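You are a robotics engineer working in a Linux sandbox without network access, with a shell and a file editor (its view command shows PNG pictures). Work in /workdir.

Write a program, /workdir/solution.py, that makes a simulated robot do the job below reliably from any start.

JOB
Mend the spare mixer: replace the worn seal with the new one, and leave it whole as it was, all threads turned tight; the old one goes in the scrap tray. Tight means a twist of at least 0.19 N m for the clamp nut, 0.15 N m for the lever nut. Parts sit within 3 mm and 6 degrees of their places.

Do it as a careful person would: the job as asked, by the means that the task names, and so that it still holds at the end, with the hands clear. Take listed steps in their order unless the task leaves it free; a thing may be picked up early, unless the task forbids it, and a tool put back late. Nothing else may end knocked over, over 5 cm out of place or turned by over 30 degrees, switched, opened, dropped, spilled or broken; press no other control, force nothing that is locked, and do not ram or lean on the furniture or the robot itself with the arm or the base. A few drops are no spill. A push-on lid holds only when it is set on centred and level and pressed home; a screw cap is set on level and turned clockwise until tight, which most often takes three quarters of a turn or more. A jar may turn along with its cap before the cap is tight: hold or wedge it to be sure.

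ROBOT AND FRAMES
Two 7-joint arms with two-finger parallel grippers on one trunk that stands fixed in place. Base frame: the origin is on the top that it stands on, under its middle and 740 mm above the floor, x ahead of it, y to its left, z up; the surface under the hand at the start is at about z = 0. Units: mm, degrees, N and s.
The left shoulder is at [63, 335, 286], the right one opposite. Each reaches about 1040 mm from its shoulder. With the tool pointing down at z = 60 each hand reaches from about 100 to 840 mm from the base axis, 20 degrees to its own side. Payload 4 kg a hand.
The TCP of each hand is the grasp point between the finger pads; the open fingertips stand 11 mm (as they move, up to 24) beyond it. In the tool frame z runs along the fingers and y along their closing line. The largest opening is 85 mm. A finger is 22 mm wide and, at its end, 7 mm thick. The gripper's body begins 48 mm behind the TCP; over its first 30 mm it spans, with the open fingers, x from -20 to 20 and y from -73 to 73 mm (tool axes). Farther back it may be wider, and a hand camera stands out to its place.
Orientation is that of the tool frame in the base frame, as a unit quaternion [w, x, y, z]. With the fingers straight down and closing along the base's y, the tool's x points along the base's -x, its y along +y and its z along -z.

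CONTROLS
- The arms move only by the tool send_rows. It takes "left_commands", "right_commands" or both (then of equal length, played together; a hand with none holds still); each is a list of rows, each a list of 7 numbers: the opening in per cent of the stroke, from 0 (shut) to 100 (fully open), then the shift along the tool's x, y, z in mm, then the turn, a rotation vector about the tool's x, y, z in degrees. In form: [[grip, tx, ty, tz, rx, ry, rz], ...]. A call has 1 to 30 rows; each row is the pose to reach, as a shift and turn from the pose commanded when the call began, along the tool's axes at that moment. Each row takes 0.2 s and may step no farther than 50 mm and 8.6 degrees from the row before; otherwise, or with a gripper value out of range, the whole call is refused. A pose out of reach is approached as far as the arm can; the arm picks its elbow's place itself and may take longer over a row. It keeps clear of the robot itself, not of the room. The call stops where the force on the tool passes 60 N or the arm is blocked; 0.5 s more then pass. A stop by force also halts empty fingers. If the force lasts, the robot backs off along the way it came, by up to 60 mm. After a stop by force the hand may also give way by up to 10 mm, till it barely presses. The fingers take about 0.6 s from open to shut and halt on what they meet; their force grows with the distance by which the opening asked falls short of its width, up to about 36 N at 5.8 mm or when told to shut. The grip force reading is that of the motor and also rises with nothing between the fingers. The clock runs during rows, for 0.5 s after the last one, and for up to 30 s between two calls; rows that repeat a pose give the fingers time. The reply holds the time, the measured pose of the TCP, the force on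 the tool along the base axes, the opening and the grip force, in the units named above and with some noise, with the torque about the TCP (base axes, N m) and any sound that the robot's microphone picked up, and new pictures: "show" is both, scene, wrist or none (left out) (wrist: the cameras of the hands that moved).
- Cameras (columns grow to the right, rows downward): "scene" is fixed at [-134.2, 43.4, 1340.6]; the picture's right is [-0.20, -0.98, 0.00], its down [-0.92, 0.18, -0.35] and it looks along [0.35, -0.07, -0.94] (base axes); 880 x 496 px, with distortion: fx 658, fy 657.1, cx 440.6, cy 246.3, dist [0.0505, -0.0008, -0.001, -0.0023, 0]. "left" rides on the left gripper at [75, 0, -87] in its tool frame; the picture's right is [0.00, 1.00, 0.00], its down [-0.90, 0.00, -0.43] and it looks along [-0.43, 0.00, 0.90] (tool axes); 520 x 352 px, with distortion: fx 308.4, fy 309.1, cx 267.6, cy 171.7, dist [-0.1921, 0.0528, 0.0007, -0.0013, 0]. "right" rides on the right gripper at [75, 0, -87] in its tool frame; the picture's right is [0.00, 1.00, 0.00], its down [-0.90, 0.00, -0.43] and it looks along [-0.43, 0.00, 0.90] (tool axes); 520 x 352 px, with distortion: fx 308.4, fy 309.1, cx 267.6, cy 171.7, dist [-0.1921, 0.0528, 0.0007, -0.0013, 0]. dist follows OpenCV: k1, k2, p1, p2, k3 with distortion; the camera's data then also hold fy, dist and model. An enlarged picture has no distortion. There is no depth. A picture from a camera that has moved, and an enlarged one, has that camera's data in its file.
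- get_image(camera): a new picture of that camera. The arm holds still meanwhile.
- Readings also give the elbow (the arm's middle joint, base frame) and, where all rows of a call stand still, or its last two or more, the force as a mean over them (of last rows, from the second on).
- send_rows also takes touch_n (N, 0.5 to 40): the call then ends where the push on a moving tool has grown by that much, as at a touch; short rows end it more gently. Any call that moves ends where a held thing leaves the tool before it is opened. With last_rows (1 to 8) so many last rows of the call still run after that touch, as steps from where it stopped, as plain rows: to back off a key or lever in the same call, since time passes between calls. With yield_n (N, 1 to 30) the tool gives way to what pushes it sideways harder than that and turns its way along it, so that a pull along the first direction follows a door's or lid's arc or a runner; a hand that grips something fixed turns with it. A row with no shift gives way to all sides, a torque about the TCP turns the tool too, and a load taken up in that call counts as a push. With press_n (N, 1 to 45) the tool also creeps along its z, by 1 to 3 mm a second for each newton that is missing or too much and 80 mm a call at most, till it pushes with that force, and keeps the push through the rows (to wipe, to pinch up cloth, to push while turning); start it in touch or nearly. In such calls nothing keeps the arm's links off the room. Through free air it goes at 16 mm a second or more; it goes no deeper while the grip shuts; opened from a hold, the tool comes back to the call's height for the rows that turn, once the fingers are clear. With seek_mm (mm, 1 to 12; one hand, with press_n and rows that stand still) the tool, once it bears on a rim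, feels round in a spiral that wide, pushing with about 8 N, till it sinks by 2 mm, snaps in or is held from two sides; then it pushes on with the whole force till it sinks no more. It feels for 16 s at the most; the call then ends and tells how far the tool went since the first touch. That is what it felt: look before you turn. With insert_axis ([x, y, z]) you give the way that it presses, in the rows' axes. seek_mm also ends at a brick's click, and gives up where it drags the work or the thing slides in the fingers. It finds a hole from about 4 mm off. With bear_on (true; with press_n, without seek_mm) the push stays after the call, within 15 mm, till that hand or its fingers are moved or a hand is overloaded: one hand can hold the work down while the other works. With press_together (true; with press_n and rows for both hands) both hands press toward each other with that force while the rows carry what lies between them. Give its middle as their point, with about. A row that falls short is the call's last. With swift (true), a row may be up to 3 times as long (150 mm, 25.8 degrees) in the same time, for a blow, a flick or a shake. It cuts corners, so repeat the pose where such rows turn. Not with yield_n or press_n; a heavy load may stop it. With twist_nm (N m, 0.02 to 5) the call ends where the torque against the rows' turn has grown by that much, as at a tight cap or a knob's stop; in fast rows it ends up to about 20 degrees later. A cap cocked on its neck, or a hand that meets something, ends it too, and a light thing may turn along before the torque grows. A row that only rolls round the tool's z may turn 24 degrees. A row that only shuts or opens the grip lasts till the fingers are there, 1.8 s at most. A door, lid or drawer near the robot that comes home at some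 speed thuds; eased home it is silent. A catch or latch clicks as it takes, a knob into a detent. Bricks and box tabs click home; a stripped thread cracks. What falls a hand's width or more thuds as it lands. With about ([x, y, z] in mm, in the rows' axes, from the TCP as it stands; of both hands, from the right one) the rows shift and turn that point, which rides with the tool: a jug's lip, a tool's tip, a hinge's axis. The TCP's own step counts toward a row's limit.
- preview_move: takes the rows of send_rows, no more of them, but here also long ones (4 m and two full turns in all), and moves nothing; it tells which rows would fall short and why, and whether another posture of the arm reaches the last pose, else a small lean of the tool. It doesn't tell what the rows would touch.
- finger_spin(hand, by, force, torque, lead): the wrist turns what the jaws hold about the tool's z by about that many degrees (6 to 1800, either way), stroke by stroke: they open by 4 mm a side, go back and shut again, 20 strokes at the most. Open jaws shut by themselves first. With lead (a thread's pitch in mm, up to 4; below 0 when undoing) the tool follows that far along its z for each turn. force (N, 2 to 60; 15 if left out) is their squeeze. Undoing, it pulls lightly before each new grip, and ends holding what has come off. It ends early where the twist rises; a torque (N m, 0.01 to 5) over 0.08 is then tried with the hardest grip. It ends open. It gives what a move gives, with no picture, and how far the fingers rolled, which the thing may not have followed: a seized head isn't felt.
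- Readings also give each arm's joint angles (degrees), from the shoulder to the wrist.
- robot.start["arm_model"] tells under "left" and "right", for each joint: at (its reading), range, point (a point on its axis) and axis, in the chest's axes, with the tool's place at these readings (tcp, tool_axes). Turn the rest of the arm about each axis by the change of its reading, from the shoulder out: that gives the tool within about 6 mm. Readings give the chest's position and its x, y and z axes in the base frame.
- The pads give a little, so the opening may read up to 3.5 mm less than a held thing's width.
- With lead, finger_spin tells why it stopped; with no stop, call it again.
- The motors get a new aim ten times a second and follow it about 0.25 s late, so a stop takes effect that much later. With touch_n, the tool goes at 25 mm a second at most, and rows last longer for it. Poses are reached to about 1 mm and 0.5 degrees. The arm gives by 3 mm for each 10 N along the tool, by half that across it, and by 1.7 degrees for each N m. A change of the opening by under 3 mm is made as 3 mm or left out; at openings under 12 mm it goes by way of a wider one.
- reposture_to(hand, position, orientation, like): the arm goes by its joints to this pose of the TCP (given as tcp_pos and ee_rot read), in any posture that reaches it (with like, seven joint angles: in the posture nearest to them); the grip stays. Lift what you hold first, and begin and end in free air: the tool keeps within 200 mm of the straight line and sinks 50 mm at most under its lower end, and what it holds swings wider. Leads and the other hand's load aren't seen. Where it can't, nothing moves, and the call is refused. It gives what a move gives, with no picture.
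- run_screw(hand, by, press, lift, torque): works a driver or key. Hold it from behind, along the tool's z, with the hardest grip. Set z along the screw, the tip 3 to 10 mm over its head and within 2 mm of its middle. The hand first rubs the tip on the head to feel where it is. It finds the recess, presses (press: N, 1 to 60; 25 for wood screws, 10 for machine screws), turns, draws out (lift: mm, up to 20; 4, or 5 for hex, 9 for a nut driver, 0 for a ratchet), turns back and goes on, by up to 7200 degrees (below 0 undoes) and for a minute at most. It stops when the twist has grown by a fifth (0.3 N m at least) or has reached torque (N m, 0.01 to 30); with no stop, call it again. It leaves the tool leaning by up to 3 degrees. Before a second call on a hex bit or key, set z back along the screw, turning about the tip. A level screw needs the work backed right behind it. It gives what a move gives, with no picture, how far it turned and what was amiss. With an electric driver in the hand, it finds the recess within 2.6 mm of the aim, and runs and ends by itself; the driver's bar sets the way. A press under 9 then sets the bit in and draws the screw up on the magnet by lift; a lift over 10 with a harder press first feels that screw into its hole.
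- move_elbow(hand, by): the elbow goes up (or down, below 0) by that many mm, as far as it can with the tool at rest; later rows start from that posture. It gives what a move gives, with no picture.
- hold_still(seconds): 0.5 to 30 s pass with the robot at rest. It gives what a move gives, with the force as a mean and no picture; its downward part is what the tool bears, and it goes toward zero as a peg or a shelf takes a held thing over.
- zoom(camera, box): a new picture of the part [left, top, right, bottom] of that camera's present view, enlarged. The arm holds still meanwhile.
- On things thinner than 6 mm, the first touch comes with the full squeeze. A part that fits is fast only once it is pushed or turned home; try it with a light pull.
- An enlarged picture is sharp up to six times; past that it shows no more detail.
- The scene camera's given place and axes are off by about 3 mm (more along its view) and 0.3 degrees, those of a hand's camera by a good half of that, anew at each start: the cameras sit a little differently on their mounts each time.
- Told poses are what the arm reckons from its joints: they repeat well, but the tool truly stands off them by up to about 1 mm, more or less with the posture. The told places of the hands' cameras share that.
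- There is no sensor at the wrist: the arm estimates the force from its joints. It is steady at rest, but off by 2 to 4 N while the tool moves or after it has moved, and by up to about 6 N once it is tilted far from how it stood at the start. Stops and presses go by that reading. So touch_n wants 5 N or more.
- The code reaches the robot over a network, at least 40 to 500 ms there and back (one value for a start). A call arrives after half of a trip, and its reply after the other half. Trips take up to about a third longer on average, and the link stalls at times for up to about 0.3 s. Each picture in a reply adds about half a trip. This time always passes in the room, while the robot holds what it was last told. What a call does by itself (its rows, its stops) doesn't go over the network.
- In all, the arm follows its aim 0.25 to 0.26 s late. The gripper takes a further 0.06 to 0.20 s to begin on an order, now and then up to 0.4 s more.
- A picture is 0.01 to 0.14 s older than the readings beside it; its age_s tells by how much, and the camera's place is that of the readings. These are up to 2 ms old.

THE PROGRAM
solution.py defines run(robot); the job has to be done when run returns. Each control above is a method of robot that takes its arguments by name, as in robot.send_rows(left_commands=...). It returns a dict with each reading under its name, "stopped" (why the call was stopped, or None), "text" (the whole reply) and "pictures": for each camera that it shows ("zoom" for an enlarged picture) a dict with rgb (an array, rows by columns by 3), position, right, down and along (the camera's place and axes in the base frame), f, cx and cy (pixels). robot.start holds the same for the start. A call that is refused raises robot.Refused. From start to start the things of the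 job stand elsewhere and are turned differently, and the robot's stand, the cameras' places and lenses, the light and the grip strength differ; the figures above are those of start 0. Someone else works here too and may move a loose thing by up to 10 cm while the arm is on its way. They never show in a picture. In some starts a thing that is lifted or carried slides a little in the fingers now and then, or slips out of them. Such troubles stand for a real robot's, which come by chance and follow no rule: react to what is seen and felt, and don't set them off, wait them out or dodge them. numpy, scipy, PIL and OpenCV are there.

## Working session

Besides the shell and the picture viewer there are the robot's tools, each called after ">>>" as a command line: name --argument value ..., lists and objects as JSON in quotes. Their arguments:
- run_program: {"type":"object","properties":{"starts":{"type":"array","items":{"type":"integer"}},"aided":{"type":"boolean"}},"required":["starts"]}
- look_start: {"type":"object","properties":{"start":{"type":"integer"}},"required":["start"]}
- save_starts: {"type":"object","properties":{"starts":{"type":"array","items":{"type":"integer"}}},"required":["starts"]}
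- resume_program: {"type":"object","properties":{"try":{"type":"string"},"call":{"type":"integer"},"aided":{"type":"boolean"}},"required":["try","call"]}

Start 0 reads:
time_s: 0.0
left_tcp_pos: [456.0, 58.8, 430.1]
left_ee_rot: [0.0, 0.0, 1.0, 0.0]
left_ft_force: [0.0, 0.0, 0.0]
left_moment: [0.0, 0.0, 0.0]
left_opening: 85.2
left_finger_force: 0.0
left_joint angles: [29.8, 24.8, -8.7, 52.4, 3.7, 103.0, 143.2]
left_elbow: [214.8, 247.8, 667.9]
right_tcp_pos: [392.3, -239.7, 378.4]
right_ee_rot: [0.0, 0.0, 1.0, 0.0]
right_ft_force: [0.0, 0.0, 0.0]
right_moment: [0.0, 0.0, 0.0]
right_opening: 85.2
right_finger_force: 0.0
right_joint angles: [-43.9, 15.0, -75.3, 87.5, 14.5, 88.6, 148.7]
right_elbow: [127.0, -409.0, 693.8]
chest position: [-0.1, 0.1, 285.9]
chest axes: [[1.0, 0.0, 0.0], [0.0, 1.0, 0.0], [0.0, 0.0, 1.0]]
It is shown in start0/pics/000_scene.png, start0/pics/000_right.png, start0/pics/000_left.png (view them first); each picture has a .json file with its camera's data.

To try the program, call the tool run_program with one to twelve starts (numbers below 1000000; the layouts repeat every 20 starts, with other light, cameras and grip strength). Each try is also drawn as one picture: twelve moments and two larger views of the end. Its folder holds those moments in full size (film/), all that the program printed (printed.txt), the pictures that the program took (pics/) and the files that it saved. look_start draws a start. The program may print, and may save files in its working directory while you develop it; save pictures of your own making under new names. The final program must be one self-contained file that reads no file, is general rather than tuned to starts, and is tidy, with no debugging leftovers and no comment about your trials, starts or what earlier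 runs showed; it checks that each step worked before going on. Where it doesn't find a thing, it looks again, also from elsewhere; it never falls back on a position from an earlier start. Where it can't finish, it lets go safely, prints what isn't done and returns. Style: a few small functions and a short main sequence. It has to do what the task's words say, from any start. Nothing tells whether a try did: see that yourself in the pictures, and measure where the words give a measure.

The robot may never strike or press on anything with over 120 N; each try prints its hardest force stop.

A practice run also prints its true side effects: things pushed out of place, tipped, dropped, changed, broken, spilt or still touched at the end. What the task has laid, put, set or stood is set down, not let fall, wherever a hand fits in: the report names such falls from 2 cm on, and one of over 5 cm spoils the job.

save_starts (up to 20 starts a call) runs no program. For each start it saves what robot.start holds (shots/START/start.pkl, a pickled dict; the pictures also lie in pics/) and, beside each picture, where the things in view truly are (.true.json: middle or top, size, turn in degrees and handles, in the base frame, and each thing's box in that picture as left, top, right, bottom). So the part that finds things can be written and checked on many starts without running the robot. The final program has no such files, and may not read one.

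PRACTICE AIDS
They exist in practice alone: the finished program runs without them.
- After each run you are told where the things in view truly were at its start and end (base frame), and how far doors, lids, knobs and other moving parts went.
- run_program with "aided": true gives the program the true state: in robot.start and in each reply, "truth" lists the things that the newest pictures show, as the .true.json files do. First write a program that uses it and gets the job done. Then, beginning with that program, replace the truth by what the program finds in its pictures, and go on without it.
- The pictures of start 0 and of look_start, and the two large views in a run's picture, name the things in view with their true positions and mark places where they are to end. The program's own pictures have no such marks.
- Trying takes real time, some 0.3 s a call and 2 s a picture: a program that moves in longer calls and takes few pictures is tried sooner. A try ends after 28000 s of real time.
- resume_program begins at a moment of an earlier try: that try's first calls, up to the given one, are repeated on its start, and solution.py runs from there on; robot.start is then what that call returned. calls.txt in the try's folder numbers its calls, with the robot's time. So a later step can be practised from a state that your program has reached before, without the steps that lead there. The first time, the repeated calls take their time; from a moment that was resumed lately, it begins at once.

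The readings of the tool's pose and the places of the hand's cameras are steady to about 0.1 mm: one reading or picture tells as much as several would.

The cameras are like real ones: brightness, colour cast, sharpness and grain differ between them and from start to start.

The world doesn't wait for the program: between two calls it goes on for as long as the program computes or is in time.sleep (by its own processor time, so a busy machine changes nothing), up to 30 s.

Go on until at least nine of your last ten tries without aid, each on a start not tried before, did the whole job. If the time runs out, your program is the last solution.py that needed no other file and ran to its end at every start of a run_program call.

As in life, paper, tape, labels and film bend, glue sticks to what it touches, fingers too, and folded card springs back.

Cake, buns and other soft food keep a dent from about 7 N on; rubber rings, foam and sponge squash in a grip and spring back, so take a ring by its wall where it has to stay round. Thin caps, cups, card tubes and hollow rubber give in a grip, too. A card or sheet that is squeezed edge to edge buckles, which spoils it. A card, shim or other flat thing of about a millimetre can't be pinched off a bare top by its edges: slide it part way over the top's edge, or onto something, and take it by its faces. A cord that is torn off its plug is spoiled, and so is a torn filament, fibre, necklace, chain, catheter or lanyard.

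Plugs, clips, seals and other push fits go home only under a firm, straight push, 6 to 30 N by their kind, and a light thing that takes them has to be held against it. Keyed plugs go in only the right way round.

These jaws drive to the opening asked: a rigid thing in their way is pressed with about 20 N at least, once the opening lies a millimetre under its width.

```bash
cd /workdir; ls -laR . | head -50; cat start0/pics/*.json; nproc; free -g; python3 -V
```

```text
.:
total 16
drwxr-xr-x  4 agent agent 4096 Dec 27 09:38 .
drwxr-xr-x 22 root  root  4096 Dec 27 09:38 ..
drwxr-xr-x  2 agent agent 4096 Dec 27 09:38 pics
drwxr-xr-x  3 agent agent 4096 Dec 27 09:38 start0

./pics:
total 8
drwxr-xr-x 2 agent agent 4096 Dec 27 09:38 .
drwxr-xr-x 4 agent agent 4096 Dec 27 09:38 ..

./start0:
total 12
drwxr-xr-x 3 agent agent 4096 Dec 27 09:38 .
drwxr-xr-x 4 agent agent 4096 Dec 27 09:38 ..
drwxr-xr-x 2 agent agent 4096 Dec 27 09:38 pics

./start0/pics:
total 1168
drwxr-xr-x 2 agent agent   4096 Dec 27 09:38 .
drwxr-xr-x 3 agent agent   4096 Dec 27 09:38 ..
-rw-r--r-- 1 agent agent    269 Jan  1  1970 000_left.json
-rw-r--r-- 1 agent agent 252905 Jan  1  1970 000_left.png
-rw-r--r-- 1 agent agent    272 Jan  1  1970 000_right.json
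-rw-r--r-- 1 agent agent 246065 Jan  1  1970 000_right.png
-rw-r--r-- 1 agent agent    274 Jan  1  1970 000_scene.json
-rw-r--r-- 1 agent agent 669578 Jan  1  1970 000_scene.png
{"position": [381.5, 57.8, 518.5], "right": [-0.0013, 1.0, -0.0004], "down": [0.903, 0.0014, 0.4296], "along": [0.4296, 0.0003, -0.903], "f": 308.4, "cx": 267.6, "cy": 171.7, "fy": 309.1, "dist": [-0.1921, 0.0528, 0.0007, -0.0013, 0], "model": "radial", "age_s": 0.033}{"position": [317.1, -239.8, 465.4], "right": [-0.0003, 1.0, 0.0004], "down": [0.9033, 0.0001, 0.4291], "along": [0.4291, 0.0005, -0.9033], "f": 308.4, "cx": 267.6, "cy": 171.7, "fy": 309.1, "dist": [-0.1921, 0.0528, 0.0007, -0.0013, 0], "model": "radial", "age_s": 0.021}{"position": [-134.2, 43.4, 1340.6], "right": [-0.1963, -0.9805, 0.0], "down": [-0.9178, 0.1838, -0.352], "along": [0.3451, -0.0691, -0.936], "f": 658.0, "cx": 440.6, "cy": 246.3, "fy": 657.1, "dist": [0.0505, -0.0008, -0.001, -0.0023, 0], "model": "radial", "age_s": 0.032}2
               total        used        free      shared  buff/cache   available
Mem:               3           0           3           0           0           3
Swap:              0           0           0
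Python 3.13.15
```

View /workdir/start0/pics/000_scene.png

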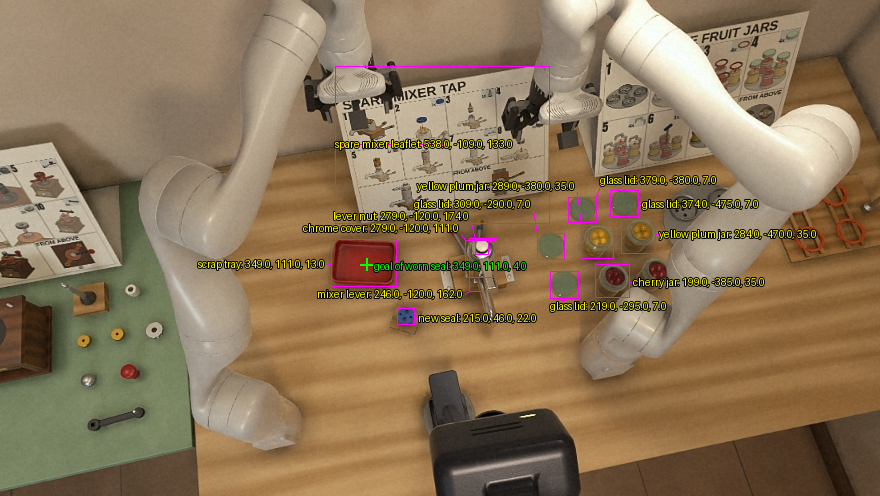

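View /workdir/start0/pics/000_right.png

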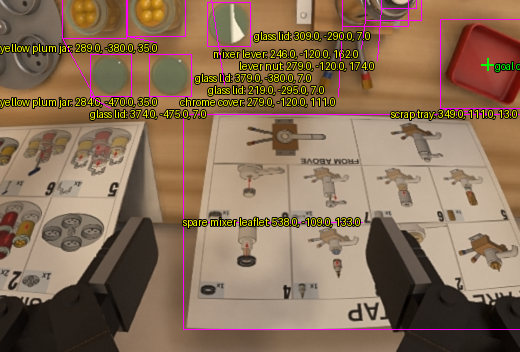

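View /workdir/start0/pics/000_left.png

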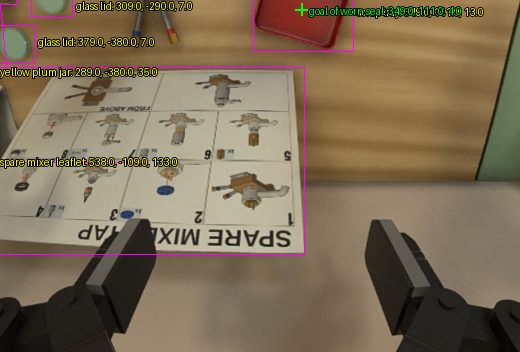

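>>> save_starts --starts '[0,1,2,3,4,5,6,7,8,9,10,11,12,13,14,15,16,17,18,19]'

```text
shots/0: start.pkl, pics/000_scene.true.json, pics/000_right.true.json, pics/000_left.true.json
shots/1: start.pkl, pics/000_scene.true.json, pics/000_right.true.json, pics/000_left.true.json
shots/2: start.pkl, pics/000_scene.true.json, pics/000_right.true.json, pics/000_left.true.json
shots/3: start.pkl, pics/000_scene.true.json, pics/000_right.true.json, pics/000_left.true.json
shots/4: start.pkl, pics/000_scene.true.json, pics/000_right.true.json, pics/000_left.true.json
shots/5: start.pkl, pics/000_scene.true.json, pics/000_right.true.json, pics/000_left.true.json
shots/6: start.pkl, pics/000_scene.true.json, pics/000_right.true.json, pics/000_left.true.json
shots/7: start.pkl, pics/000_scene.true.json, pics/000_right.true.json, pics/000_left.true.json
shots/8: start.pkl, pics/000_scene.true.json, pics/000_right.true.json, pics/000_left.true.json
shots/9: start.pkl, pics/000_scene.true.json, pics/000_right.true.json, pics/000_left.true.json
shots/10: start.pkl, pics/000_scene.true.json, pics/000_right.true.json, pics/000_left.true.json
shots/11: start.pkl, pics/000_scene.true.json, pics/000_right.true.json, pics/000_left.true.json
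shots/12: start.pkl, pics/000_scene.true.json, pics/000_right.true.json, pics/000_left.true.json
shots/13: start.pkl, pics/000_scene.true.json, pics/000_right.true.json, pics/000_left.true.json
shots/14: start.pkl, pics/000_scene.true.json, pics/000_right.true.json, pics/000_left.true.json
shots/15: start.pkl, pics/000_scene.true.json, pics/000_right.true.json, pics/000_left.true.json
shots/16: start.pkl, pics/000_scene.true.json, pics/000_right.true.json, pics/000_left.true.json
shots/17: start.pkl, pics/000_scene.true.json, pics/000_right.true.json, pics/000_left.true.json
shots/18: start.pkl, pics/000_scene.true.json, pics/000_right.true.json, pics/000_left.true.json
shots/19: start.pkl, pics/000_scene.true.json, pics/000_right.true.json, pics/000_left.true.json
```

>>> look_start --start 1

```text
time_s: 0.0
left_tcp_pos: [321.4, 195.5, 422.9]
left_ee_rot: [0.0, 0.0, 1.0, 0.0]
left_ft_force: [0.0, 0.0, 0.0]
left_moment: [0.0, 0.0, 0.0]
left_opening: 85.3
left_finger_force: 0.2
left_joint angles: [26.6, -2.6, -0.3, 87.8, 0.0, 94.8, 153.1]
left_elbow: [45.1, 344.0, 705.9]
right_tcp_pos: [353.6, -128.1, 418.4]
right_ee_rot: [0.0, 0.0, 1.0, 0.0]
right_ft_force: [0.0, 0.0, 0.0]
right_moment: [0.0, 0.0, 0.0]
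right_opening: 85.3
right_finger_force: 0.0
right_joint angles: [30.8, 6.0, -4.0, 79.8, 0.5, 94.3, 145.2]
right_elbow: [100.0, -312.0, 703.9]
chest position: [-0.0, 0.0, 285.8]
chest axes: [[1.0, 0.0, 0.0], [0.0, 1.0, 0.0], [0.0, 0.0, 1.0]]
pictures: runs/002_start1/pics/000_scene.png, runs/002_start1/pics/000_right.png, runs/002_start1/pics/000_left.png
```

```bash
cd /workdir; cat shots/0/pics/000_scene.true.json; echo; python3 -c "
import pickle
d=pickle.load(open('shots/0/start.pkl','rb'))
for k,v in d.items():
    if k=='pictures':
        for c,p in v.items(): print(c,{a:(b if a!='rgb' else b.shape) for a,b in p.items()})
    else: print(k,v)
"; ls shots/0/pics; pip list 2>/dev/null
```

```text
{"time_s": 0.0, "things": [{"name": "new seal", "centre": [215.0, 46.0, 22.0], "size": [35.0, 35.0, 7.0], "yaw": -119.0, "tilt": 0, "foot_top_z": [18.0, 25.0], "box": [397, 308, 414, 324]}, {"name": "mixer lever", "centre": [246.0, -120.0, 162.0], "size": [42.0, 109.0, 30.0], "yaw": -90.0, "tilt": 0, "foot_top_z": [147.0, 177.0], "box": [469, 238, 497, 291]}, {"name": "chrome cover", "centre": [279.0, -120.0, 111.0], "size": [55.0, 55.0, 70.0], "yaw": -90.0, "tilt": 0, "foot_top_z": [76.0, 146.0], "box": [465, 240, 495, 277]}, {"name": "lever nut", "centre": [279.0, -120.0, 174.0], "size": [25.0, 25.0, 15.0], "yaw": -90.0, "tilt": 0, "foot_top_z": [167.0, 182.0], "box": [475, 239, 488, 254]}, {"name": "scrap tray", "top": [349.0, 111.0, 4.0], "size": [124.0, 89.0], "yaw": -105.0}, {"name": "spare mixer leaflet", "centre": [538.0, -109.0, 133.0], "size": [420.0, 193.0, 265.0], "yaw": -91.0, "tilt": 0, "foot_top_z": [0.0, 265.0], "box": [335, 66, 549, 223]}, {"name": "glass lid", "centre": [309.0, -290.0, 7.0], "size": [57.0, 57.0, 14.0], "yaw": -90.0, "tilt": 0, "foot_top_z":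 [0.0, 14.0], "box": [537, 233, 564, 259]}, {"name": "yellow plum jar", "centre": [289.0, -380.0, 35.0], "size": [58.0, 58.0, 69.0], "yaw": -90.0, "tilt": 0, "foot_top_z": [0.0, 69.0], "box": [581, 225, 613, 258]}, {"name": "glass lid", "centre": [379.0, -380.0, 7.0], "size": [57.0, 57.0, 14.0], "yaw": -90.0, "tilt": 0, "foot_top_z": [0.0, 14.0], "box": [568, 197, 596, 222]}, {"name": "glass lid", "centre": [219.0, -295.0, 7.0], "size": [57.0, 57.0, 14.0], "yaw": -90.0, "tilt": 0, "foot_top_z": [0.0, 14.0], "box": [550, 271, 578, 298]}, {"name": "cherry jar", "centre": [199.0, -385.0, 35.0], "size": [58.0, 58.0, 69.0], "yaw": -90.0, "tilt": 0, "foot_top_z": [0.0, 69.0], "box": [595, 264, 629, 297]}, {"name": "yellow plum jar", "centre": [284.0, -470.0, 35.0], "size": [58.0, 58.0, 69.0], "yaw": -90.0, "tilt": 0, "foot_top_z": [0.0, 69.0], "box": [621, 219, 655, 253]}, {"name": "glass lid", "centre": [374.0, -475.0, 7.0], "size": [57.0, 57.0, 14.0], "yaw": -90.0, "tilt": 0, "foot_top_z": [0.0, 14.0], "box": [610, 190, 638, 216]}, {"name": "scrap tray", "centre": [349.0, 111.0, 13.0], "size": [130.0, 95.0, 26.0], "yaw": -105.0, "tilt": 0, "foot_top_z": [0.0, 26.0], "box": [331, 239, 396, 286]}]}
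stopped None
text time_s: 0.0
left_tcp_pos: [456.0, 58.8, 430.1]
left_ee_rot: [0.0, 0.0, 1.0, 0.0]
left_ft_force: [0.0, 0.0, 0.0]
left_moment: [0.0, 0.0, 0.0]
left_opening: 85.2
left_finger_force: 0.0
left_joint angles: [29.8, 24.8, -8.7, 52.4, 3.7, 103.0, 143.2]
left_elbow: [214.8, 247.8, 667.9]
right_tcp_pos: [392.3, -239.7, 378.4]
right_ee_rot: [0.0, 0.0, 1.0, 0.0]
right_ft_force: [0.0, 0.0, 0.0]
right_moment: [0.0, 0.0, 0.0]
right_opening: 85.2
right_finger_force: 0.0
right_joint angles: [-43.9, 15.0, -75.3, 87.5, 14.5, 88.6, 148.7]
right_elbow: [127.0, -409.0, 693.8]
chest position: [-0.1, 0.1, 285.9]
chest axes: [[1.0, 0.0, 0.0], [0.0, 1.0, 0.0], [0.0, 0.0, 1.0]]
time_s 0.0
left_tcp_pos [456.0, 58.8, 430.1]
left_ee_rot [0.0, 0.0, 1.0, 0.0]
left_ft_force [0.0, 0.0, 0.0]
left_moment [0.0, 0.0, 0.0]
left_opening 85.2
left_finger_force 0.0
left_joint angles [29.8, 24.8, -8.7, 52.4, 3.7, 103.0, 143.2]
left_elbow [214.8, 247.8, 667.9]
right_tcp_pos [392.3, -239.7, 378.4]
right_ee_rot [0.0, 0.0, 1.0, 0.0]
right_ft_force [0.0, 0.0, 0.0]
right_moment [0.0, 0.0, 0.0]
right_opening 85.2
right_finger_force 0.0
right_joint angles [-43.9, 15.0, -75.3, 87.5, 14.5, 88.6, 148.7]
right_elbow [127.0, -409.0, 693.8]
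chest position [-0.1, 0.1, 285.9]
chest axes [[1.0, 0.0, 0.0], [0.0, 1.0, 0.0], [0.0, 0.0, 1.0]]
scene {'position': array([-134.2,   43.4, 1340.6]), 'right': array([-0.1963, -0.9805,  0.    ]), 'down': array([-0.9178,  0.1838, -0.352 ]), 'along': array([ 0.3451, -0.0691, -0.936 ]), 'f': 658.0, 'cx': 440.6, 'cy': 246.3, 'fy': 657.1, 'dist': array([ 0.0505, -0.0008, -0.001 , -0.0023,  0.    ]), 'model': 'radial', 'age_s': 0.032, 'rgb': (496, 880, 3)}
right {'position': array([ 317.1, -239.8,  465.4]), 'right': array([-3.e-04,  1.e+00,  4.e-04]), 'down': array([9.033e-01, 1.000e-04, 4.291e-01]), 'along': array([ 4.291e-01,  5.000e-04, -9.033e-01]), 'f': 308.4, 'cx': 267.6, 'cy': 171.7, 'fy': 309.1, 'dist': array([-0.1921,  0.0528,  0.0007, -0.0013,  0.    ]), 'model': 'radial', 'age_s': 0.021, 'rgb': (352, 520, 3)}
left {'position': array([381.5,  57.8, 518.5]), 'right': array([-1.3e-03,  1.0e+00, -4.0e-04]), 'down': array([0.903 , 0.0014, 0.4296]), 'along': array([ 4.296e-01,  3.000e-04, -9.030e-01]), 'f': 308.4, 'cx': 267.6, 'cy': 171.7, 'fy': 309.1, 'dist': array([-0.1921,  0.0528,  0.0007, -0.0013,  0.    ]), 'model': 'radial', 'age_s': 0.033, 'rgb': (352, 520, 3)}
arm_model {'left': {'at': [29.75, 24.76, -8.72, 52.41, 3.74, 103.05, 143.17], 'range': [[-175.0, 175.0], [-126.0, 126.0], [-175.0, 175.0], [2.0, 145.0], [-175.0, 175.0], [-117.0, 117.0], [-175.0, 175.0]], 'point': [[60.0, 330.0, -128.3], [62.7, 334.7, 0.0], [142.3, 296.5, 191.1], [214.9, 247.7, 382.5], [373.5, 121.0, 430.0], [456.0, 58.9, 454.0], [455.9, 58.8, 286.5]], 'axis': [[0.0, 0.0, -1.0], [0.4963, 0.8682, 0.0], [0.3636, -0.2078, 0.9081], [0.61, 0.7898, -0.0635], [0.7797, -0.584, 0.226], [0.5995, 0.8004, 0.0001], [0.0002, -0.0001, -1.0]], 'slides': [False, False, False, False, False, False, False], 'tcp':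 [456.0, 58.8, 144.5], 'tool_axes': [[-1.0, 0.0001, -0.0002], [0.0001, 1.0, -0.0001], [0.0002, -0.0001, -1.0]]}, 'right': {'at': [-43.92, 14.98, -75.33, 87.52, 14.45, 88.65, 148.69], 'range': [[-175.0, 175.0], [-126.0, 126.0], [-175.0, 175.0], [2.0, 145.0], [-175.0, 175.0], [-117.0, 117.0], [-175.0, 175.0]], 'point': [[60.0, -330.0, -128.3], [56.3, -333.9, 0.0], [91.0, -376.2, 203.3], [127.0, -408.6, 408.1], [302.0, -295.2, 404.7], [392.4, -240.1, 402.2], [392.3, -239.8, 234.8]], 'axis': [[0.0, 0.0, 1.0], [0.6936, 0.7204, 0.0], [-0.1862, 0.1793, -0.966], [-0.4975, 0.8306, 0.2501], [-0.8545, -0.5189, 0.0236], [-0.519, 0.8548, 0.0006], [0.0004, -0.0005, 1.0]], 'slides': [False, False, False, False, False, False, False], 'tcp': [392.2, -239.8, 92.7], 'tool_axes': [[-1.0, 0.0008, 0.0004], [0.0008, 1.0, 0.0005], [-0.0004, 0.0005, -1.0]]}}
000_left.json
000_left.png
000_left.true.json
000_right.json
000_right.png
000_right.true.json
000_scene.json
000_scene.png
000_scene.true.json
```

View /workdir/runs/002_start1/pics/000_scene.png

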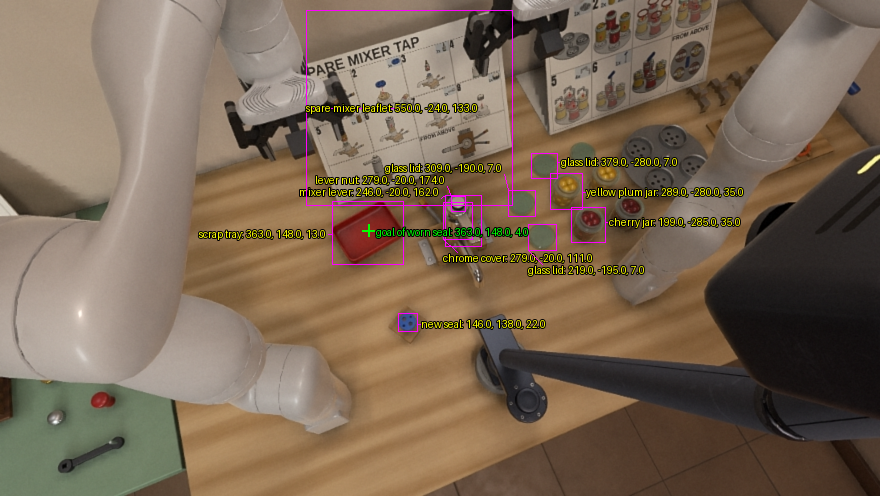

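```bash
cd /workdir; cat > tab.py <<'E'
import json,pickle,glob,sys
import numpy as np
for s in range(20):
    d=pickle.load(open(f'shots/{s}/start.pkl','rb'))
    T={}
    for c in('scene','left','right'):
        for t in json.load(open(f'shots/{s}/pics/000_{c}.true.json'))['things']:
            if 'centre' in t: T.setdefault(t['name'],t)
    print(s,'cam',d['pictures']['scene']['position'],d['pictures']['scene']['f'],'L',d['left_tcp_pos'],'R',d['right_tcp_pos'])
    for n in('new seal','mixer lever','chrome cover','lever nut','scrap tray','spare mixer leaflet'):
        t=T.get(n)
        print('    ',n,t and (t['centre'],t['size'],t['yaw']))
    print('    others',sorted(set(T)-{'new seal','mixer lever','chrome cover','lever nut','scrap tray','spare mixer leaflet'}))
E
python3 tab.py
python3 -c "
from PIL import Image
W=Image.new('RGB',(880*2,496*3))
import sys
for k in range(4):
  W=Image.new('RGB',(880*2,496*3))
  for i in range(6):
    s=k*6+i
    if s<20: W.paste(Image.open(f'shots/{s}/pics/000_scene.png'),(880*(i%2),496*(i//2)))
  W.save(f'pics/m{k}.png')
"
```

```text
0 cam [-134.2   43.4 1340.6] 658.0 L [456.0, 58.8, 430.1] R [392.3, -239.7, 378.4]
     new seal ([215.0, 46.0, 22.0], [35.0, 35.0, 7.0], -119.0)
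     mixer lever ([246.0, -120.0, 162.0], [42.0, 109.0, 30.0], -90.0)
     chrome cover ([279.0, -120.0, 111.0], [55.0, 55.0, 70.0], -90.0)
     lever nut ([279.0, -120.0, 174.0], [25.0, 25.0, 15.0], -90.0)
     scrap tray ([349.0, 111.0, 13.0], [130.0, 95.0, 26.0], -105.0)
     spare mixer leaflet ([538.0, -109.0, 133.0], [420.0, 193.0, 265.0], -91.0)
    others ['cherry jar', 'glass lid', 'yellow plum jar']
1 cam [-126.5  174.7  995.7] 505.8 L [321.4, 195.5, 422.9] R [353.6, -128.1, 418.4]
     new seal ([146.0, 138.0, 22.0], [35.0, 35.0, 7.0], -58.0)
     mixer lever ([246.0, -20.0, 162.0], [42.0, 109.0, 30.0], -90.0)
     chrome cover ([279.0, -20.0, 111.0], [55.0, 55.0, 70.0], -90.0)
     lever nut ([279.0, -20.0, 174.0], [25.0, 25.0, 15.0], -90.0)
     scrap tray ([363.0, 148.0, 13.0], [130.0, 95.0, 26.0], -79.0)
     spare mixer leaflet ([550.0, -24.0, 133.0], [420.0, 193.0, 265.0], -90.0)
    others ['cherry jar', 'glass lid', 'yellow plum jar']
2 cam [ -83.9  -15.1 1004.5] 645.0 L [323.6, 191.8, 459.6] R [358.4, -113.9, 399.0]
     new seal ([217.0, 153.0, 22.0], [35.0, 35.0, 7.0], -83.0)
     mixer lever ([296.0, -20.0, 162.0], [42.0, 109.0, 30.0], -90.0)
     chrome cover ([329.0, -20.0, 111.0], [55.0, 55.0, 70.0], -90.0)
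     lever nut ([329.0, -20.0, 174.0], [25.0, 25.0, 15.0], -90.0)
     scrap tray None
     spare mixer leaflet ([585.0, 7.0, 133.0], [420.0, 193.0, 265.0], -89.0)
    others ['cherry jar', 'glass lid', 'yellow plum jar']
3 cam [ -50.6  115.6 1033.3] 576.2 L [364.8, 91.6, 370.6] R [293.0, -236.8, 434.2]
     new seal ([156.0, 6.0, 22.0], [35.0, 35.0, 7.0], -71.0)
     mixer lever ([246.0, -120.0, 162.0], [42.0, 109.0, 30.0], -90.0)
     chrome cover ([279.0, -120.0, 111.0], [55.0, 55.0, 70.0], -90.0)
     lever nut ([279.0, -120.0, 174.0], [25.0, 25.0, 15.0], -90.0)
     scrap tray ([345.0, 117.0, 13.0], [130.0, 95.0, 26.0], -87.0)
     spare mixer leaflet ([540.0, -127.0, 133.0], [420.0, 193.0, 265.0], -88.0)
    others ['cherry jar', 'glass lid', 'seal stand', 'yellow plum jar']
4 cam [ -31.  -295.2  991.8] 625.8 L [538.4, 73.3, 359.7] R [283.1, -247.9, 447.5]
     new seal ([122.0, -16.0, 22.0], [35.0, 35.0, 7.0], -109.0)
     mixer lever ([246.0, -120.0, 162.0], [42.0, 109.0, 30.0], -90.0)
     chrome cover ([279.0, -120.0, 111.0], [55.0, 55.0, 70.0], -90.0)
     lever nut ([279.0, -120.0, 174.0], [25.0, 25.0, 15.0], -90.0)
     scrap tray ([348.0, 2.0, 13.0], [130.0, 95.0, 26.0], -11.0)
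     spare mixer leaflet ([536.0, -22.0, 133.0], [420.0, 193.0, 265.0], -91.0)
    others ['cherry jar', 'glass lid', 'yellow plum jar']
5 cam [  81.6  -15.  1014.6] 611.5 L [366.8, 85.2, 375.8] R [381.8, -256.6, 379.1]
     new seal ([329.0, 37.0, 22.0], [35.0, 35.0, 7.0], -53.0)
     mixer lever ([346.0, -120.0, 162.0], [42.0, 109.0, 30.0], -90.0)
     chrome cover ([379.0, -120.0, 111.0], [55.0, 55.0, 70.0], -90.0)
     lever nut ([379.0, -120.0, 174.0], [25.0, 25.0, 15.0], -90.0)
     scrap tray ([466.0, 68.0, 13.0], [130.0, 95.0, 26.0], -120.0)
     spare mixer leaflet ([653.0, -137.0, 133.0], [420.0, 193.0, 265.0], -90.0)
    others ['cherry jar', 'glass lid', 'seal stand', 'yellow plum jar']
6 cam [  83.2   47.5 1031.3] 658.0 L [363.2, 100.0, 387.9] R [340.0, -160.8, 426.0]
     new seal ([302.0, 83.0, 22.0], [35.0, 35.0, 7.0], -97.0)
     mixer lever ([296.0, -70.0, 162.0], [42.0, 109.0, 30.0], -90.0)
     chrome cover ([329.0, -70.0, 111.0], [55.0, 55.0, 70.0], -90.0)
     lever nut ([329.0, -70.0, 174.0], [25.0, 25.0, 15.0], -90.0)
     scrap tray ([413.0, 168.0, 13.0], [130.0, 95.0, 26.0], -94.0)
     spare mixer leaflet ([597.0, -98.0, 133.0], [420.0, 193.0, 265.0], -90.0)
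    others ['cherry jar', 'glass lid', 'seal stand', 'yellow plum jar']
7 cam [-111.2  120.4 1355.2] 658.0 L [366.4, 86.8, 422.6] R [400.4, -226.1, 358.0]
     new seal ([228.0, -45.0, 22.0], [35.0, 35.0, 7.0], -91.0)
     mixer lever ([346.0, -120.0, 162.0], [42.0, 109.0, 30.0], -90.0)
     chrome cover ([379.0, -120.0, 111.0], [55.0, 55.0, 70.0], -90.0)
     lever nut ([379.0, -120.0, 174.0], [25.0, 25.0, 15.0], -90.0)
     scrap tray ([440.0, 127.0, 13.0], [130.0, 95.0, 26.0], -95.0)
     spare mixer leaflet ([649.0, -62.0, 133.0], [420.0, 193.0, 265.0], -89.0)
    others ['cherry jar', 'glass lid', 'seal stand', 'yellow plum jar']
8 cam [-116.6  152.1  989.6] 566.8 L [367.0, 80.6, 418.7] R [289.3, -240.7, 423.9]
     new seal ([166.0, 47.0, 22.0], [35.0, 35.0, 7.0], -108.0)
     mixer lever ([196.0, -120.0, 162.0], [42.0, 109.0, 30.0], -90.0)
     chrome cover ([229.0, -120.0, 111.0], [55.0, 55.0, 70.0], -90.0)
     lever nut ([229.0, -120.0, 174.0], [25.0, 25.0, 15.0], -90.0)
     scrap tray ([297.0, 126.0, 13.0], [130.0, 95.0, 26.0], -97.0)
     spare mixer leaflet ([493.0, -100.0, 133.0], [420.0, 193.0, 265.0], -88.0)
    others ['cherry jar', 'glass lid', 'yellow plum jar']
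9 cam [  86.9 -680.3  749.6] 658.0 L [357.6, 116.6, 388.3] R [330.2, -179.9, 444.2]
     new seal ([306.0, 39.0, 22.0], [35.0, 35.0, 7.0], -108.0)
     mixer lever ([346.0, -120.0, 162.0], [42.0, 109.0, 30.0], -90.0)
     chrome cover ([379.0, -120.0, 111.0], [55.0, 55.0, 70.0], -90.0)
     lever nut ([379.0, -120.0, 174.0], [25.0, 25.0, 15.0], -90.0)
     scrap tray ([448.0, 125.0, 13.0], [130.0, 95.0, 26.0], -105.0)
     spare mixer leaflet None
    others ['seal stand']
10 cam [ -22.7   59.3 1322.6] 658.0 L [372.3, -54.6, 461.1] R [377.0, -501.2, 385.7]
     new seal ([253.0, -171.0, 22.0], [35.0, 35.0, 7.0], -67.0)
     mixer lever ([346.0, -220.0, 162.0], [42.0, 109.0, 30.0], -90.0)
     chrome cover ([379.0, -220.0, 111.0], [55.0, 55.0, 70.0], -90.0)
     lever nut ([379.0, -220.0, 174.0], [25.0, 25.0, 15.0], -90.0)
     scrap tray None
     spare mixer leaflet None
    others ['cherry jar', 'glass lid', 'preserving rack', 'yellow plum jar']
11 cam [ -63.5 -246.6 1037.1] 533.4 L [376.8, 8.4, 449.3] R [355.2, -292.4, 351.4]
     new seal ([122.0, -59.0, 22.0], [35.0, 35.0, 7.0], -87.0)
     mixer lever ([246.0, -120.0, 162.0], [42.0, 109.0, 30.0], -90.0)
     chrome cover ([279.0, -120.0, 111.0], [55.0, 55.0, 70.0], -90.0)
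     lever nut ([279.0, -120.0, 174.0], [25.0, 25.0, 15.0], -90.0)
     scrap tray ([331.0, 75.0, 13.0], [130.0, 95.0, 26.0], -88.0)
     spare mixer leaflet ([533.0, -148.0, 133.0], [420.0, 193.0, 265.0], -89.0)
    others ['cherry jar', 'glass lid', 'yellow plum jar']
12 cam [  41.  -143.3 1023.6] 565.1 L [369.6, 73.6, 375.3] R [361.7, -284.6, 362.6]
     new seal ([217.0, -35.0, 22.0], [35.0, 35.0, 7.0], -81.0)
     mixer lever ([346.0, -120.0, 162.0], [42.0, 109.0, 30.0], -90.0)
     chrome cover ([379.0, -120.0, 111.0], [55.0, 55.0, 70.0], -90.0)
     lever nut ([379.0, -120.0, 174.0], [25.0, 25.0, 15.0], -90.0)
     scrap tray ([448.0, 119.0, 13.0], [130.0, 95.0, 26.0], -68.0)
     spare mixer leaflet ([641.0, -81.0, 133.0], [420.0, 193.0, 265.0], -93.0)
    others ['cherry jar', 'glass lid', 'seal stand', 'yellow plum jar']
13 cam [ -33.3 -125.3  980.2] 658.0 L [351.6, 132.8, 380.1] R [343.9, -151.8, 426.1]
     new seal ([235.0, 108.0, 22.0], [35.0, 35.0, 7.0], -110.0)
     mixer lever ([246.0, -70.0, 162.0], [42.0, 109.0, 30.0], -90.0)
     chrome cover ([279.0, -70.0, 111.0], [55.0, 55.0, 70.0], -90.0)
     lever nut ([279.0, -70.0, 174.0], [25.0, 25.0, 15.0], -90.0)
     scrap tray ([363.0, 102.0, 13.0], [130.0, 95.0, 26.0], -84.0)
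     spare mixer leaflet ([543.0, -45.0, 133.0], [420.0, 193.0, 265.0], -89.0)
    others ['glass lid', 'seal stand', 'yellow plum jar']
14 cam [-10.2 -97.2 992.5] 658.0 L [353.1, 130.8, 380.6] R [347.4, -144.6, 436.9]
     new seal ([303.0, 46.0, 22.0], [35.0, 35.0, 7.0], -127.0)
     mixer lever ([346.0, -70.0, 162.0], [42.0, 109.0, 30.0], -90.0)
     chrome cover ([379.0, -70.0, 111.0], [55.0, 55.0, 70.0], -90.0)
     lever nut ([379.0, -70.0, 174.0], [25.0, 25.0, 15.0], -90.0)
     scrap tray ([461.0, 96.0, 13.0], [130.0, 95.0, 26.0], -97.0)
     spare mixer leaflet None
    others ['cherry jar', 'glass lid', 'seal stand', 'yellow plum jar']
15 cam [-130.4  458.9  766.3] 658.0 L [364.0, 95.3, 389.4] R [372.2, -270.4, 360.6]
     new seal ([280.0, 62.0, 22.0], [35.0, 35.0, 7.0], -126.0)
     mixer lever ([346.0, -120.0, 162.0], [42.0, 109.0, 30.0], -90.0)
     chrome cover ([379.0, -120.0, 111.0], [55.0, 55.0, 70.0], -90.0)
     lever nut ([379.0, -120.0, 174.0], [25.0, 25.0, 15.0], -90.0)
     scrap tray ([441.0, 117.0, 13.0], [130.0, 95.0, 26.0], -108.0)
     spare mixer leaflet ([639.0, -133.0, 133.0], [420.0, 193.0, 265.0], -89.0)
    others ['cherry jar', 'glass lid', 'seal stand', 'yellow plum jar']
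16 cam [-181.    37.6 1338.2] 658.0 L [332.0, 176.0, 401.5] R [354.7, -124.2, 396.7]
     new seal ([243.0, 73.0, 22.0], [35.0, 35.0, 7.0], -56.0)
     mixer lever ([346.0, -20.0, 162.0], [42.0, 109.0, 30.0], -90.0)
     chrome cover ([379.0, -20.0, 111.0], [55.0, 55.0, 70.0], -90.0)
     lever nut ([379.0, -20.0, 174.0], [25.0, 25.0, 15.0], -90.0)
     scrap tray ([438.0, 214.0, 13.0], [130.0, 95.0, 26.0], -73.0)
     spare mixer leaflet ([637.0, -20.0, 133.0], [420.0, 193.0, 265.0], -92.0)
    others ['cherry jar', 'glass lid', 'seal stand', 'yellow plum jar']
17 cam [  16.7  190.3 1035.1] 653.7 L [330.7, 180.3, 435.2] R [356.2, -119.1, 410.5]
     new seal ([117.0, 22.0, 22.0], [35.0, 35.0, 7.0], -115.0)
     mixer lever ([246.0, -20.0, 162.0], [42.0, 109.0, 30.0], -90.0)
     chrome cover ([279.0, -20.0, 111.0], [55.0, 55.0, 70.0], -90.0)
     lever nut ([279.0, -20.0, 174.0], [25.0, 25.0, 15.0], -90.0)
     scrap tray ([349.0, 108.0, 13.0], [130.0, 95.0, 26.0], -122.0)
     spare mixer leaflet ([546.0, -20.0, 133.0], [420.0, 193.0, 265.0], -90.0)
    others ['cherry jar', 'glass lid', 'yellow plum jar']
18 cam [  12.1 -259.6 1017.9] 658.0 L [430.0, 162.8, 356.3] R [382.5, -255.9, 389.5]
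     new seal ([126.0, 17.0, 22.0], [35.0, 35.0, 7.0], -116.0)
     mixer lever ([246.0, -70.0, 162.0], [42.0, 109.0, 30.0], -90.0)
     chrome cover ([279.0, -70.0, 111.0], [55.0, 55.0, 70.0], -90.0)
     lever nut ([279.0, -70.0, 174.0], [25.0, 25.0, 15.0], -90.0)
     scrap tray ([356.0, 73.0, 13.0], [130.0, 95.0, 26.0], -106.0)
     spare mixer leaflet ([547.0, -61.0, 133.0], [420.0, 193.0, 265.0], -89.0)
    others ['glass lid', 'yellow plum jar']
19 cam [  14.2  -62.9 1035.9] 521.6 L [456.2, -57.7, 367.7] R [333.9, -316.4, 395.4]
     new seal ([195.0, -104.0, 22.0], [35.0, 35.0, 7.0], -84.0)
     mixer lever ([346.0, -220.0, 162.0], [42.0, 109.0, 30.0], -90.0)
     chrome cover ([379.0, -220.0, 111.0], [55.0, 55.0, 70.0], -90.0)
     lever nut ([379.0, -220.0, 174.0], [25.0, 25.0, 15.0], -90.0)
     scrap tray ([473.0, -33.0, 13.0], [130.0, 95.0, 26.0], -89.0)
     spare mixer leaflet ([637.0, -172.0, 133.0], [420.0, 193.0, 265.0], -90.0)
    others ['cherry jar', 'glass lid', 'seal stand', 'yellow plum jar']
```

View /workdir/pics/m0.png

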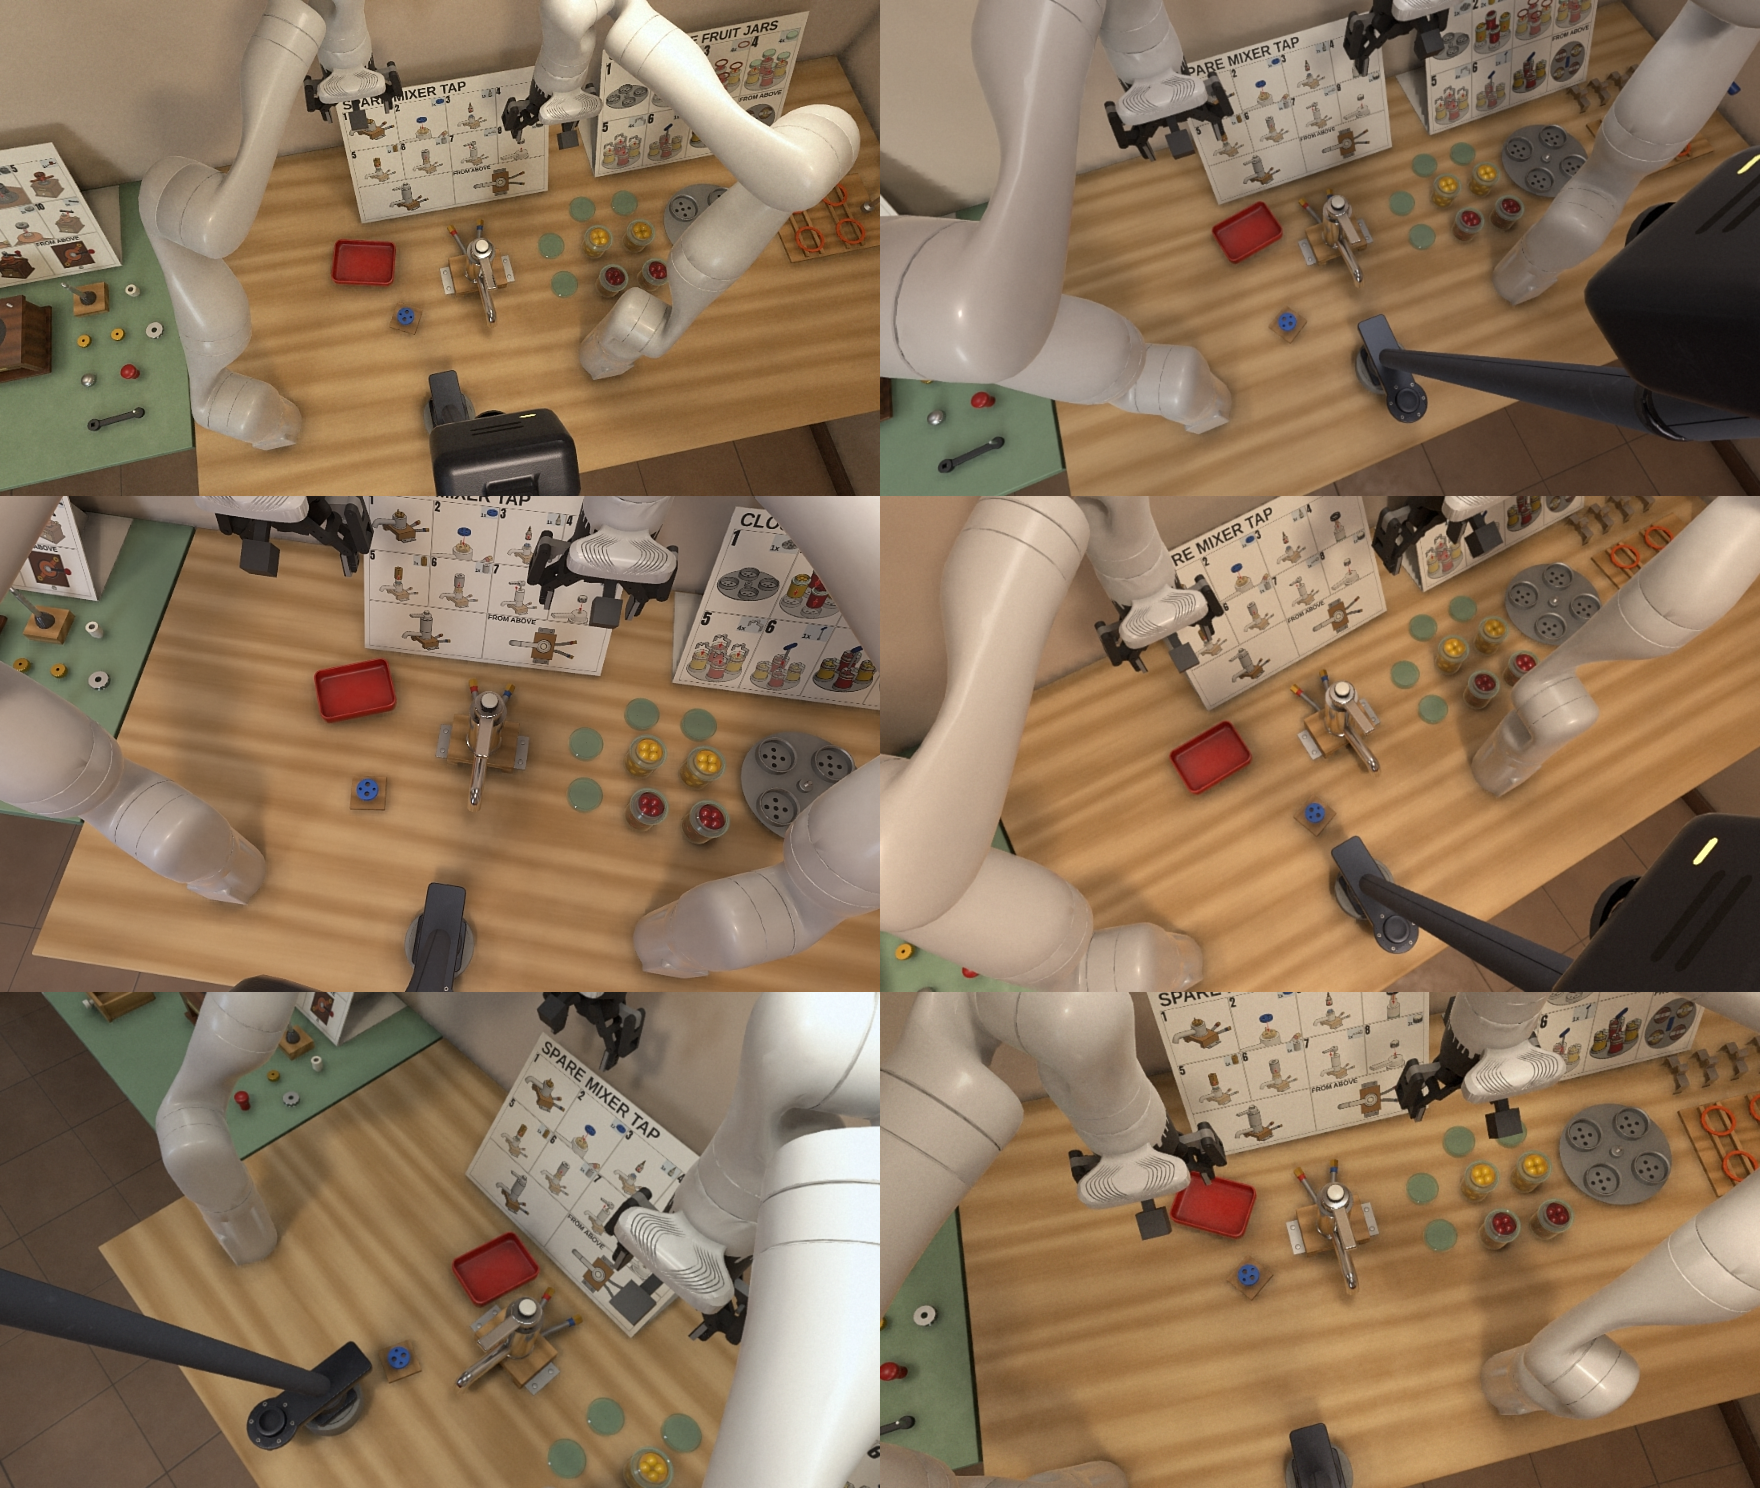

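```bash
cd /workdir; cat > solution.py <<'E'
import os,sys
def run(robot):
    print(os.getcwd(), os.listdir('.'), sys.version)
    print(dir(robot))
    print(robot.start.get('truth'))
    for b in ([360,0,610,180],[360,0,490,90],[480,0,610,90],[360,50,490,140],[480,50,620,140],[360,100,490,190],[480,100,610,190],[420,170,560,320],[330,260,410,330]):
        r=robot.zoom(camera='scene',box=b)
        print(r['text'], {k:(v if k!='rgb' else v.shape) for k,v in r['pictures']['zoom'].items()})
E
```

```text
(no output)
```

>>> run_program --starts '[2]' --aided true

```text
start 2: the program ran to its end; ended at 4 s after 9 calls; force stops 0; side effects: none; picture: runs/003_start2/film.png
truly, at the start (base frame, mm): new seal middle [217.0, 153.0, 22.0], turned -83.0 degrees; mixer lever middle [296.0, -20.0, 162.0], turned -90.0 degrees; chrome cover middle [329.0, -20.0, 111.0], turned -90.0 degrees; lever nut middle [329.0, -20.0, 174.0], turned -90.0 degrees; scrap tray top [393.0, 211.0, 4.0], turned -68.0 degrees; glass lid middle [359.0, -190.0, 7.0], turned -90.0 degrees; yellow plum jar middle [339.0, -280.0, 35.0], turned -90.0 degrees; spare mixer leaflet middle [585.0, 7.0, 133.0], turned -89.0 degrees; glass lid middle [269.0, -195.0, 7.0], turned -90.0 degrees; cherry jar middle [249.0, -285.0, 35.0], turned -90.0 degrees; glass lid middle [429.0, -280.0, 7.0], turned -90.0 degrees; yellow plum jar middle [334.0, -370.0, 35.0], turned -90.0 degrees
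truly, at the end (base frame, mm): new seal middle [217.0, 153.0, 22.0], turned -83.0 degrees; mixer lever middle [296.0, -20.0, 162.0], turned -90.0 degrees; chrome cover middle [329.0, -20.0, 111.0], turned -90.0 degrees; lever nut middle [329.0, -20.0, 174.0], turned -90.0 degrees; scrap tray top [393.0, 211.0, 4.0], turned -68.0 degrees; glass lid middle [359.0, -190.0, 7.0], turned -90.0 degrees; yellow plum jar middle [339.0, -280.0, 35.0], turned -90.0 degrees; spare mixer leaflet middle [585.0, 7.0, 133.0], turned -89.0 degrees; glass lid middle [269.0, -195.0, 7.0], turned -90.0 degrees; cherry jar middle [249.0, -285.0, 35.0], turned -90.0 degrees; glass lid middle [429.0, -280.0, 7.0], turned -90.0 degrees; yellow plum jar middle [334.0, -370.0, 35.0], turned -90.0 degrees
7.1, 'cx': 316.4, 'cy': 681.5, 'age_s': 0.028, 'rgb': (497, 880, 3)}
5.60 times; it has an f, cx and cy of its own {'position': array([ -83.9,  -15.1, 1004.5]), 'right': array([ 0.1559, -0.9878,  0.    ]), 'down': array([-0.9138, -0.1442, -0.3798]), 'along': array([ 0.3751,  0.0592, -0.9251]), 'f': 3610.2, 'cx': 525.9, 'cy': 1369.2, 'age_s': 0.016, 'rgb': (497, 880, 3)}
5.58 times; it has an f, cx and cy of its own {'position': array([ -83.9,  -15.1, 1004.5]), 'right': array([ 0.1559, -0.9878,  0.    ]), 'down': array([-0.9138, -0.1442, -0.3798]), 'along': array([ 0.3751,  0.0592, -0.9251]), 'f': 3600.5, 'cx': -140.4, 'cy': 1365.5, 'age_s': 0.043, 'rgb': (497, 880, 3)}
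5.56 times; it has an f, cx and cy of its own {'position': array([ -83.9,  -15.1, 1004.5]), 'right': array([ 0.1559, -0.9878,  0.    ]), 'down': array([-0.9138, -0.1442, -0.3798]), 'along': array([ 0.3751,  0.0592, -0.9251]), 'f': 3587.7, 'cx': 526.1, 'cy': 1087.5, 'age_s': 0.024, 'rgb': (497, 880, 3)}
5.55 times; it has an f, cx and cy of its own {'position': array([ -83.9,  -15.1, 1004.5]), 'right': array([ 0.1559, -0.9878,  0.    ]), 'down': array([-0.9138, -0.1442, -0.3798]), 'along': array([ 0.3751,  0.0592, -0.9251]), 'f': 3581.3, 'cx': -165.7, 'cy': 1085.6, 'age_s': 0.038, 'rgb': (497, 880, 3)}
5.54 times; it has an f, cx and cy of its own {'position': array([ -83.9,  -15.1, 1004.5]), 'right': array([ 0.1559, -0.9878,  0.    ]), 'down': array([-0.9138, -0.1442, -0.3798]), 'along': array([ 0.3751,  0.0592, -0.9251]), 'f': 3574.9, 'cx': 525.7, 'cy': 809.3, 'age_s': 0.035, 'rgb': (497, 880, 3)}
5.54 times; it has an f, cx and cy of its own {'position': array([ -83.9,  -15.1, 1004.5]), 'right': array([ 0.1559, -0.9878,  0.    ]), 'down': array([-0.9138, -0.1442, -0.3798]), 'along': array([ 0.3751,  0.0592, -0.9251]), 'f': 3571.7, 'cx': -137.0, 'cy': 808.6, 'age_s': 0.026, 'rgb': (497, 880, 3)}
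3.31 times; it has an f, cx and cy of its own {'position': array([ -83.9,  -15.1, 1004.5]), 'right': array([ 0.1559, -0.9878,  0.    ]), 'down': array([-0.9138, -0.1442, -0.3798]), 'along': array([ 0.3751,  0.0592, -0.9251]), 'f': 2137.3, 'cx': 276.3, 'cy': 252.8, 'age_s': 0.027, 'rgb': (497, 880, 3)}
7.10 times; it has an f, cx and cy of its own {'position': array([ -83.9,  -15.1, 1004.5]), 'right': array([ 0.1559, -0.9878,  0.    ]), 'down': array([-0.9138, -0.1442, -0.3798]), 'along': array([ 0.3751,  0.0592, -0.9251]), 'f': 4581.7, 'cx': 940.4, 'cy': -97.7, 'age_s': 0.028, 'rgb': (497, 880, 3)}
```

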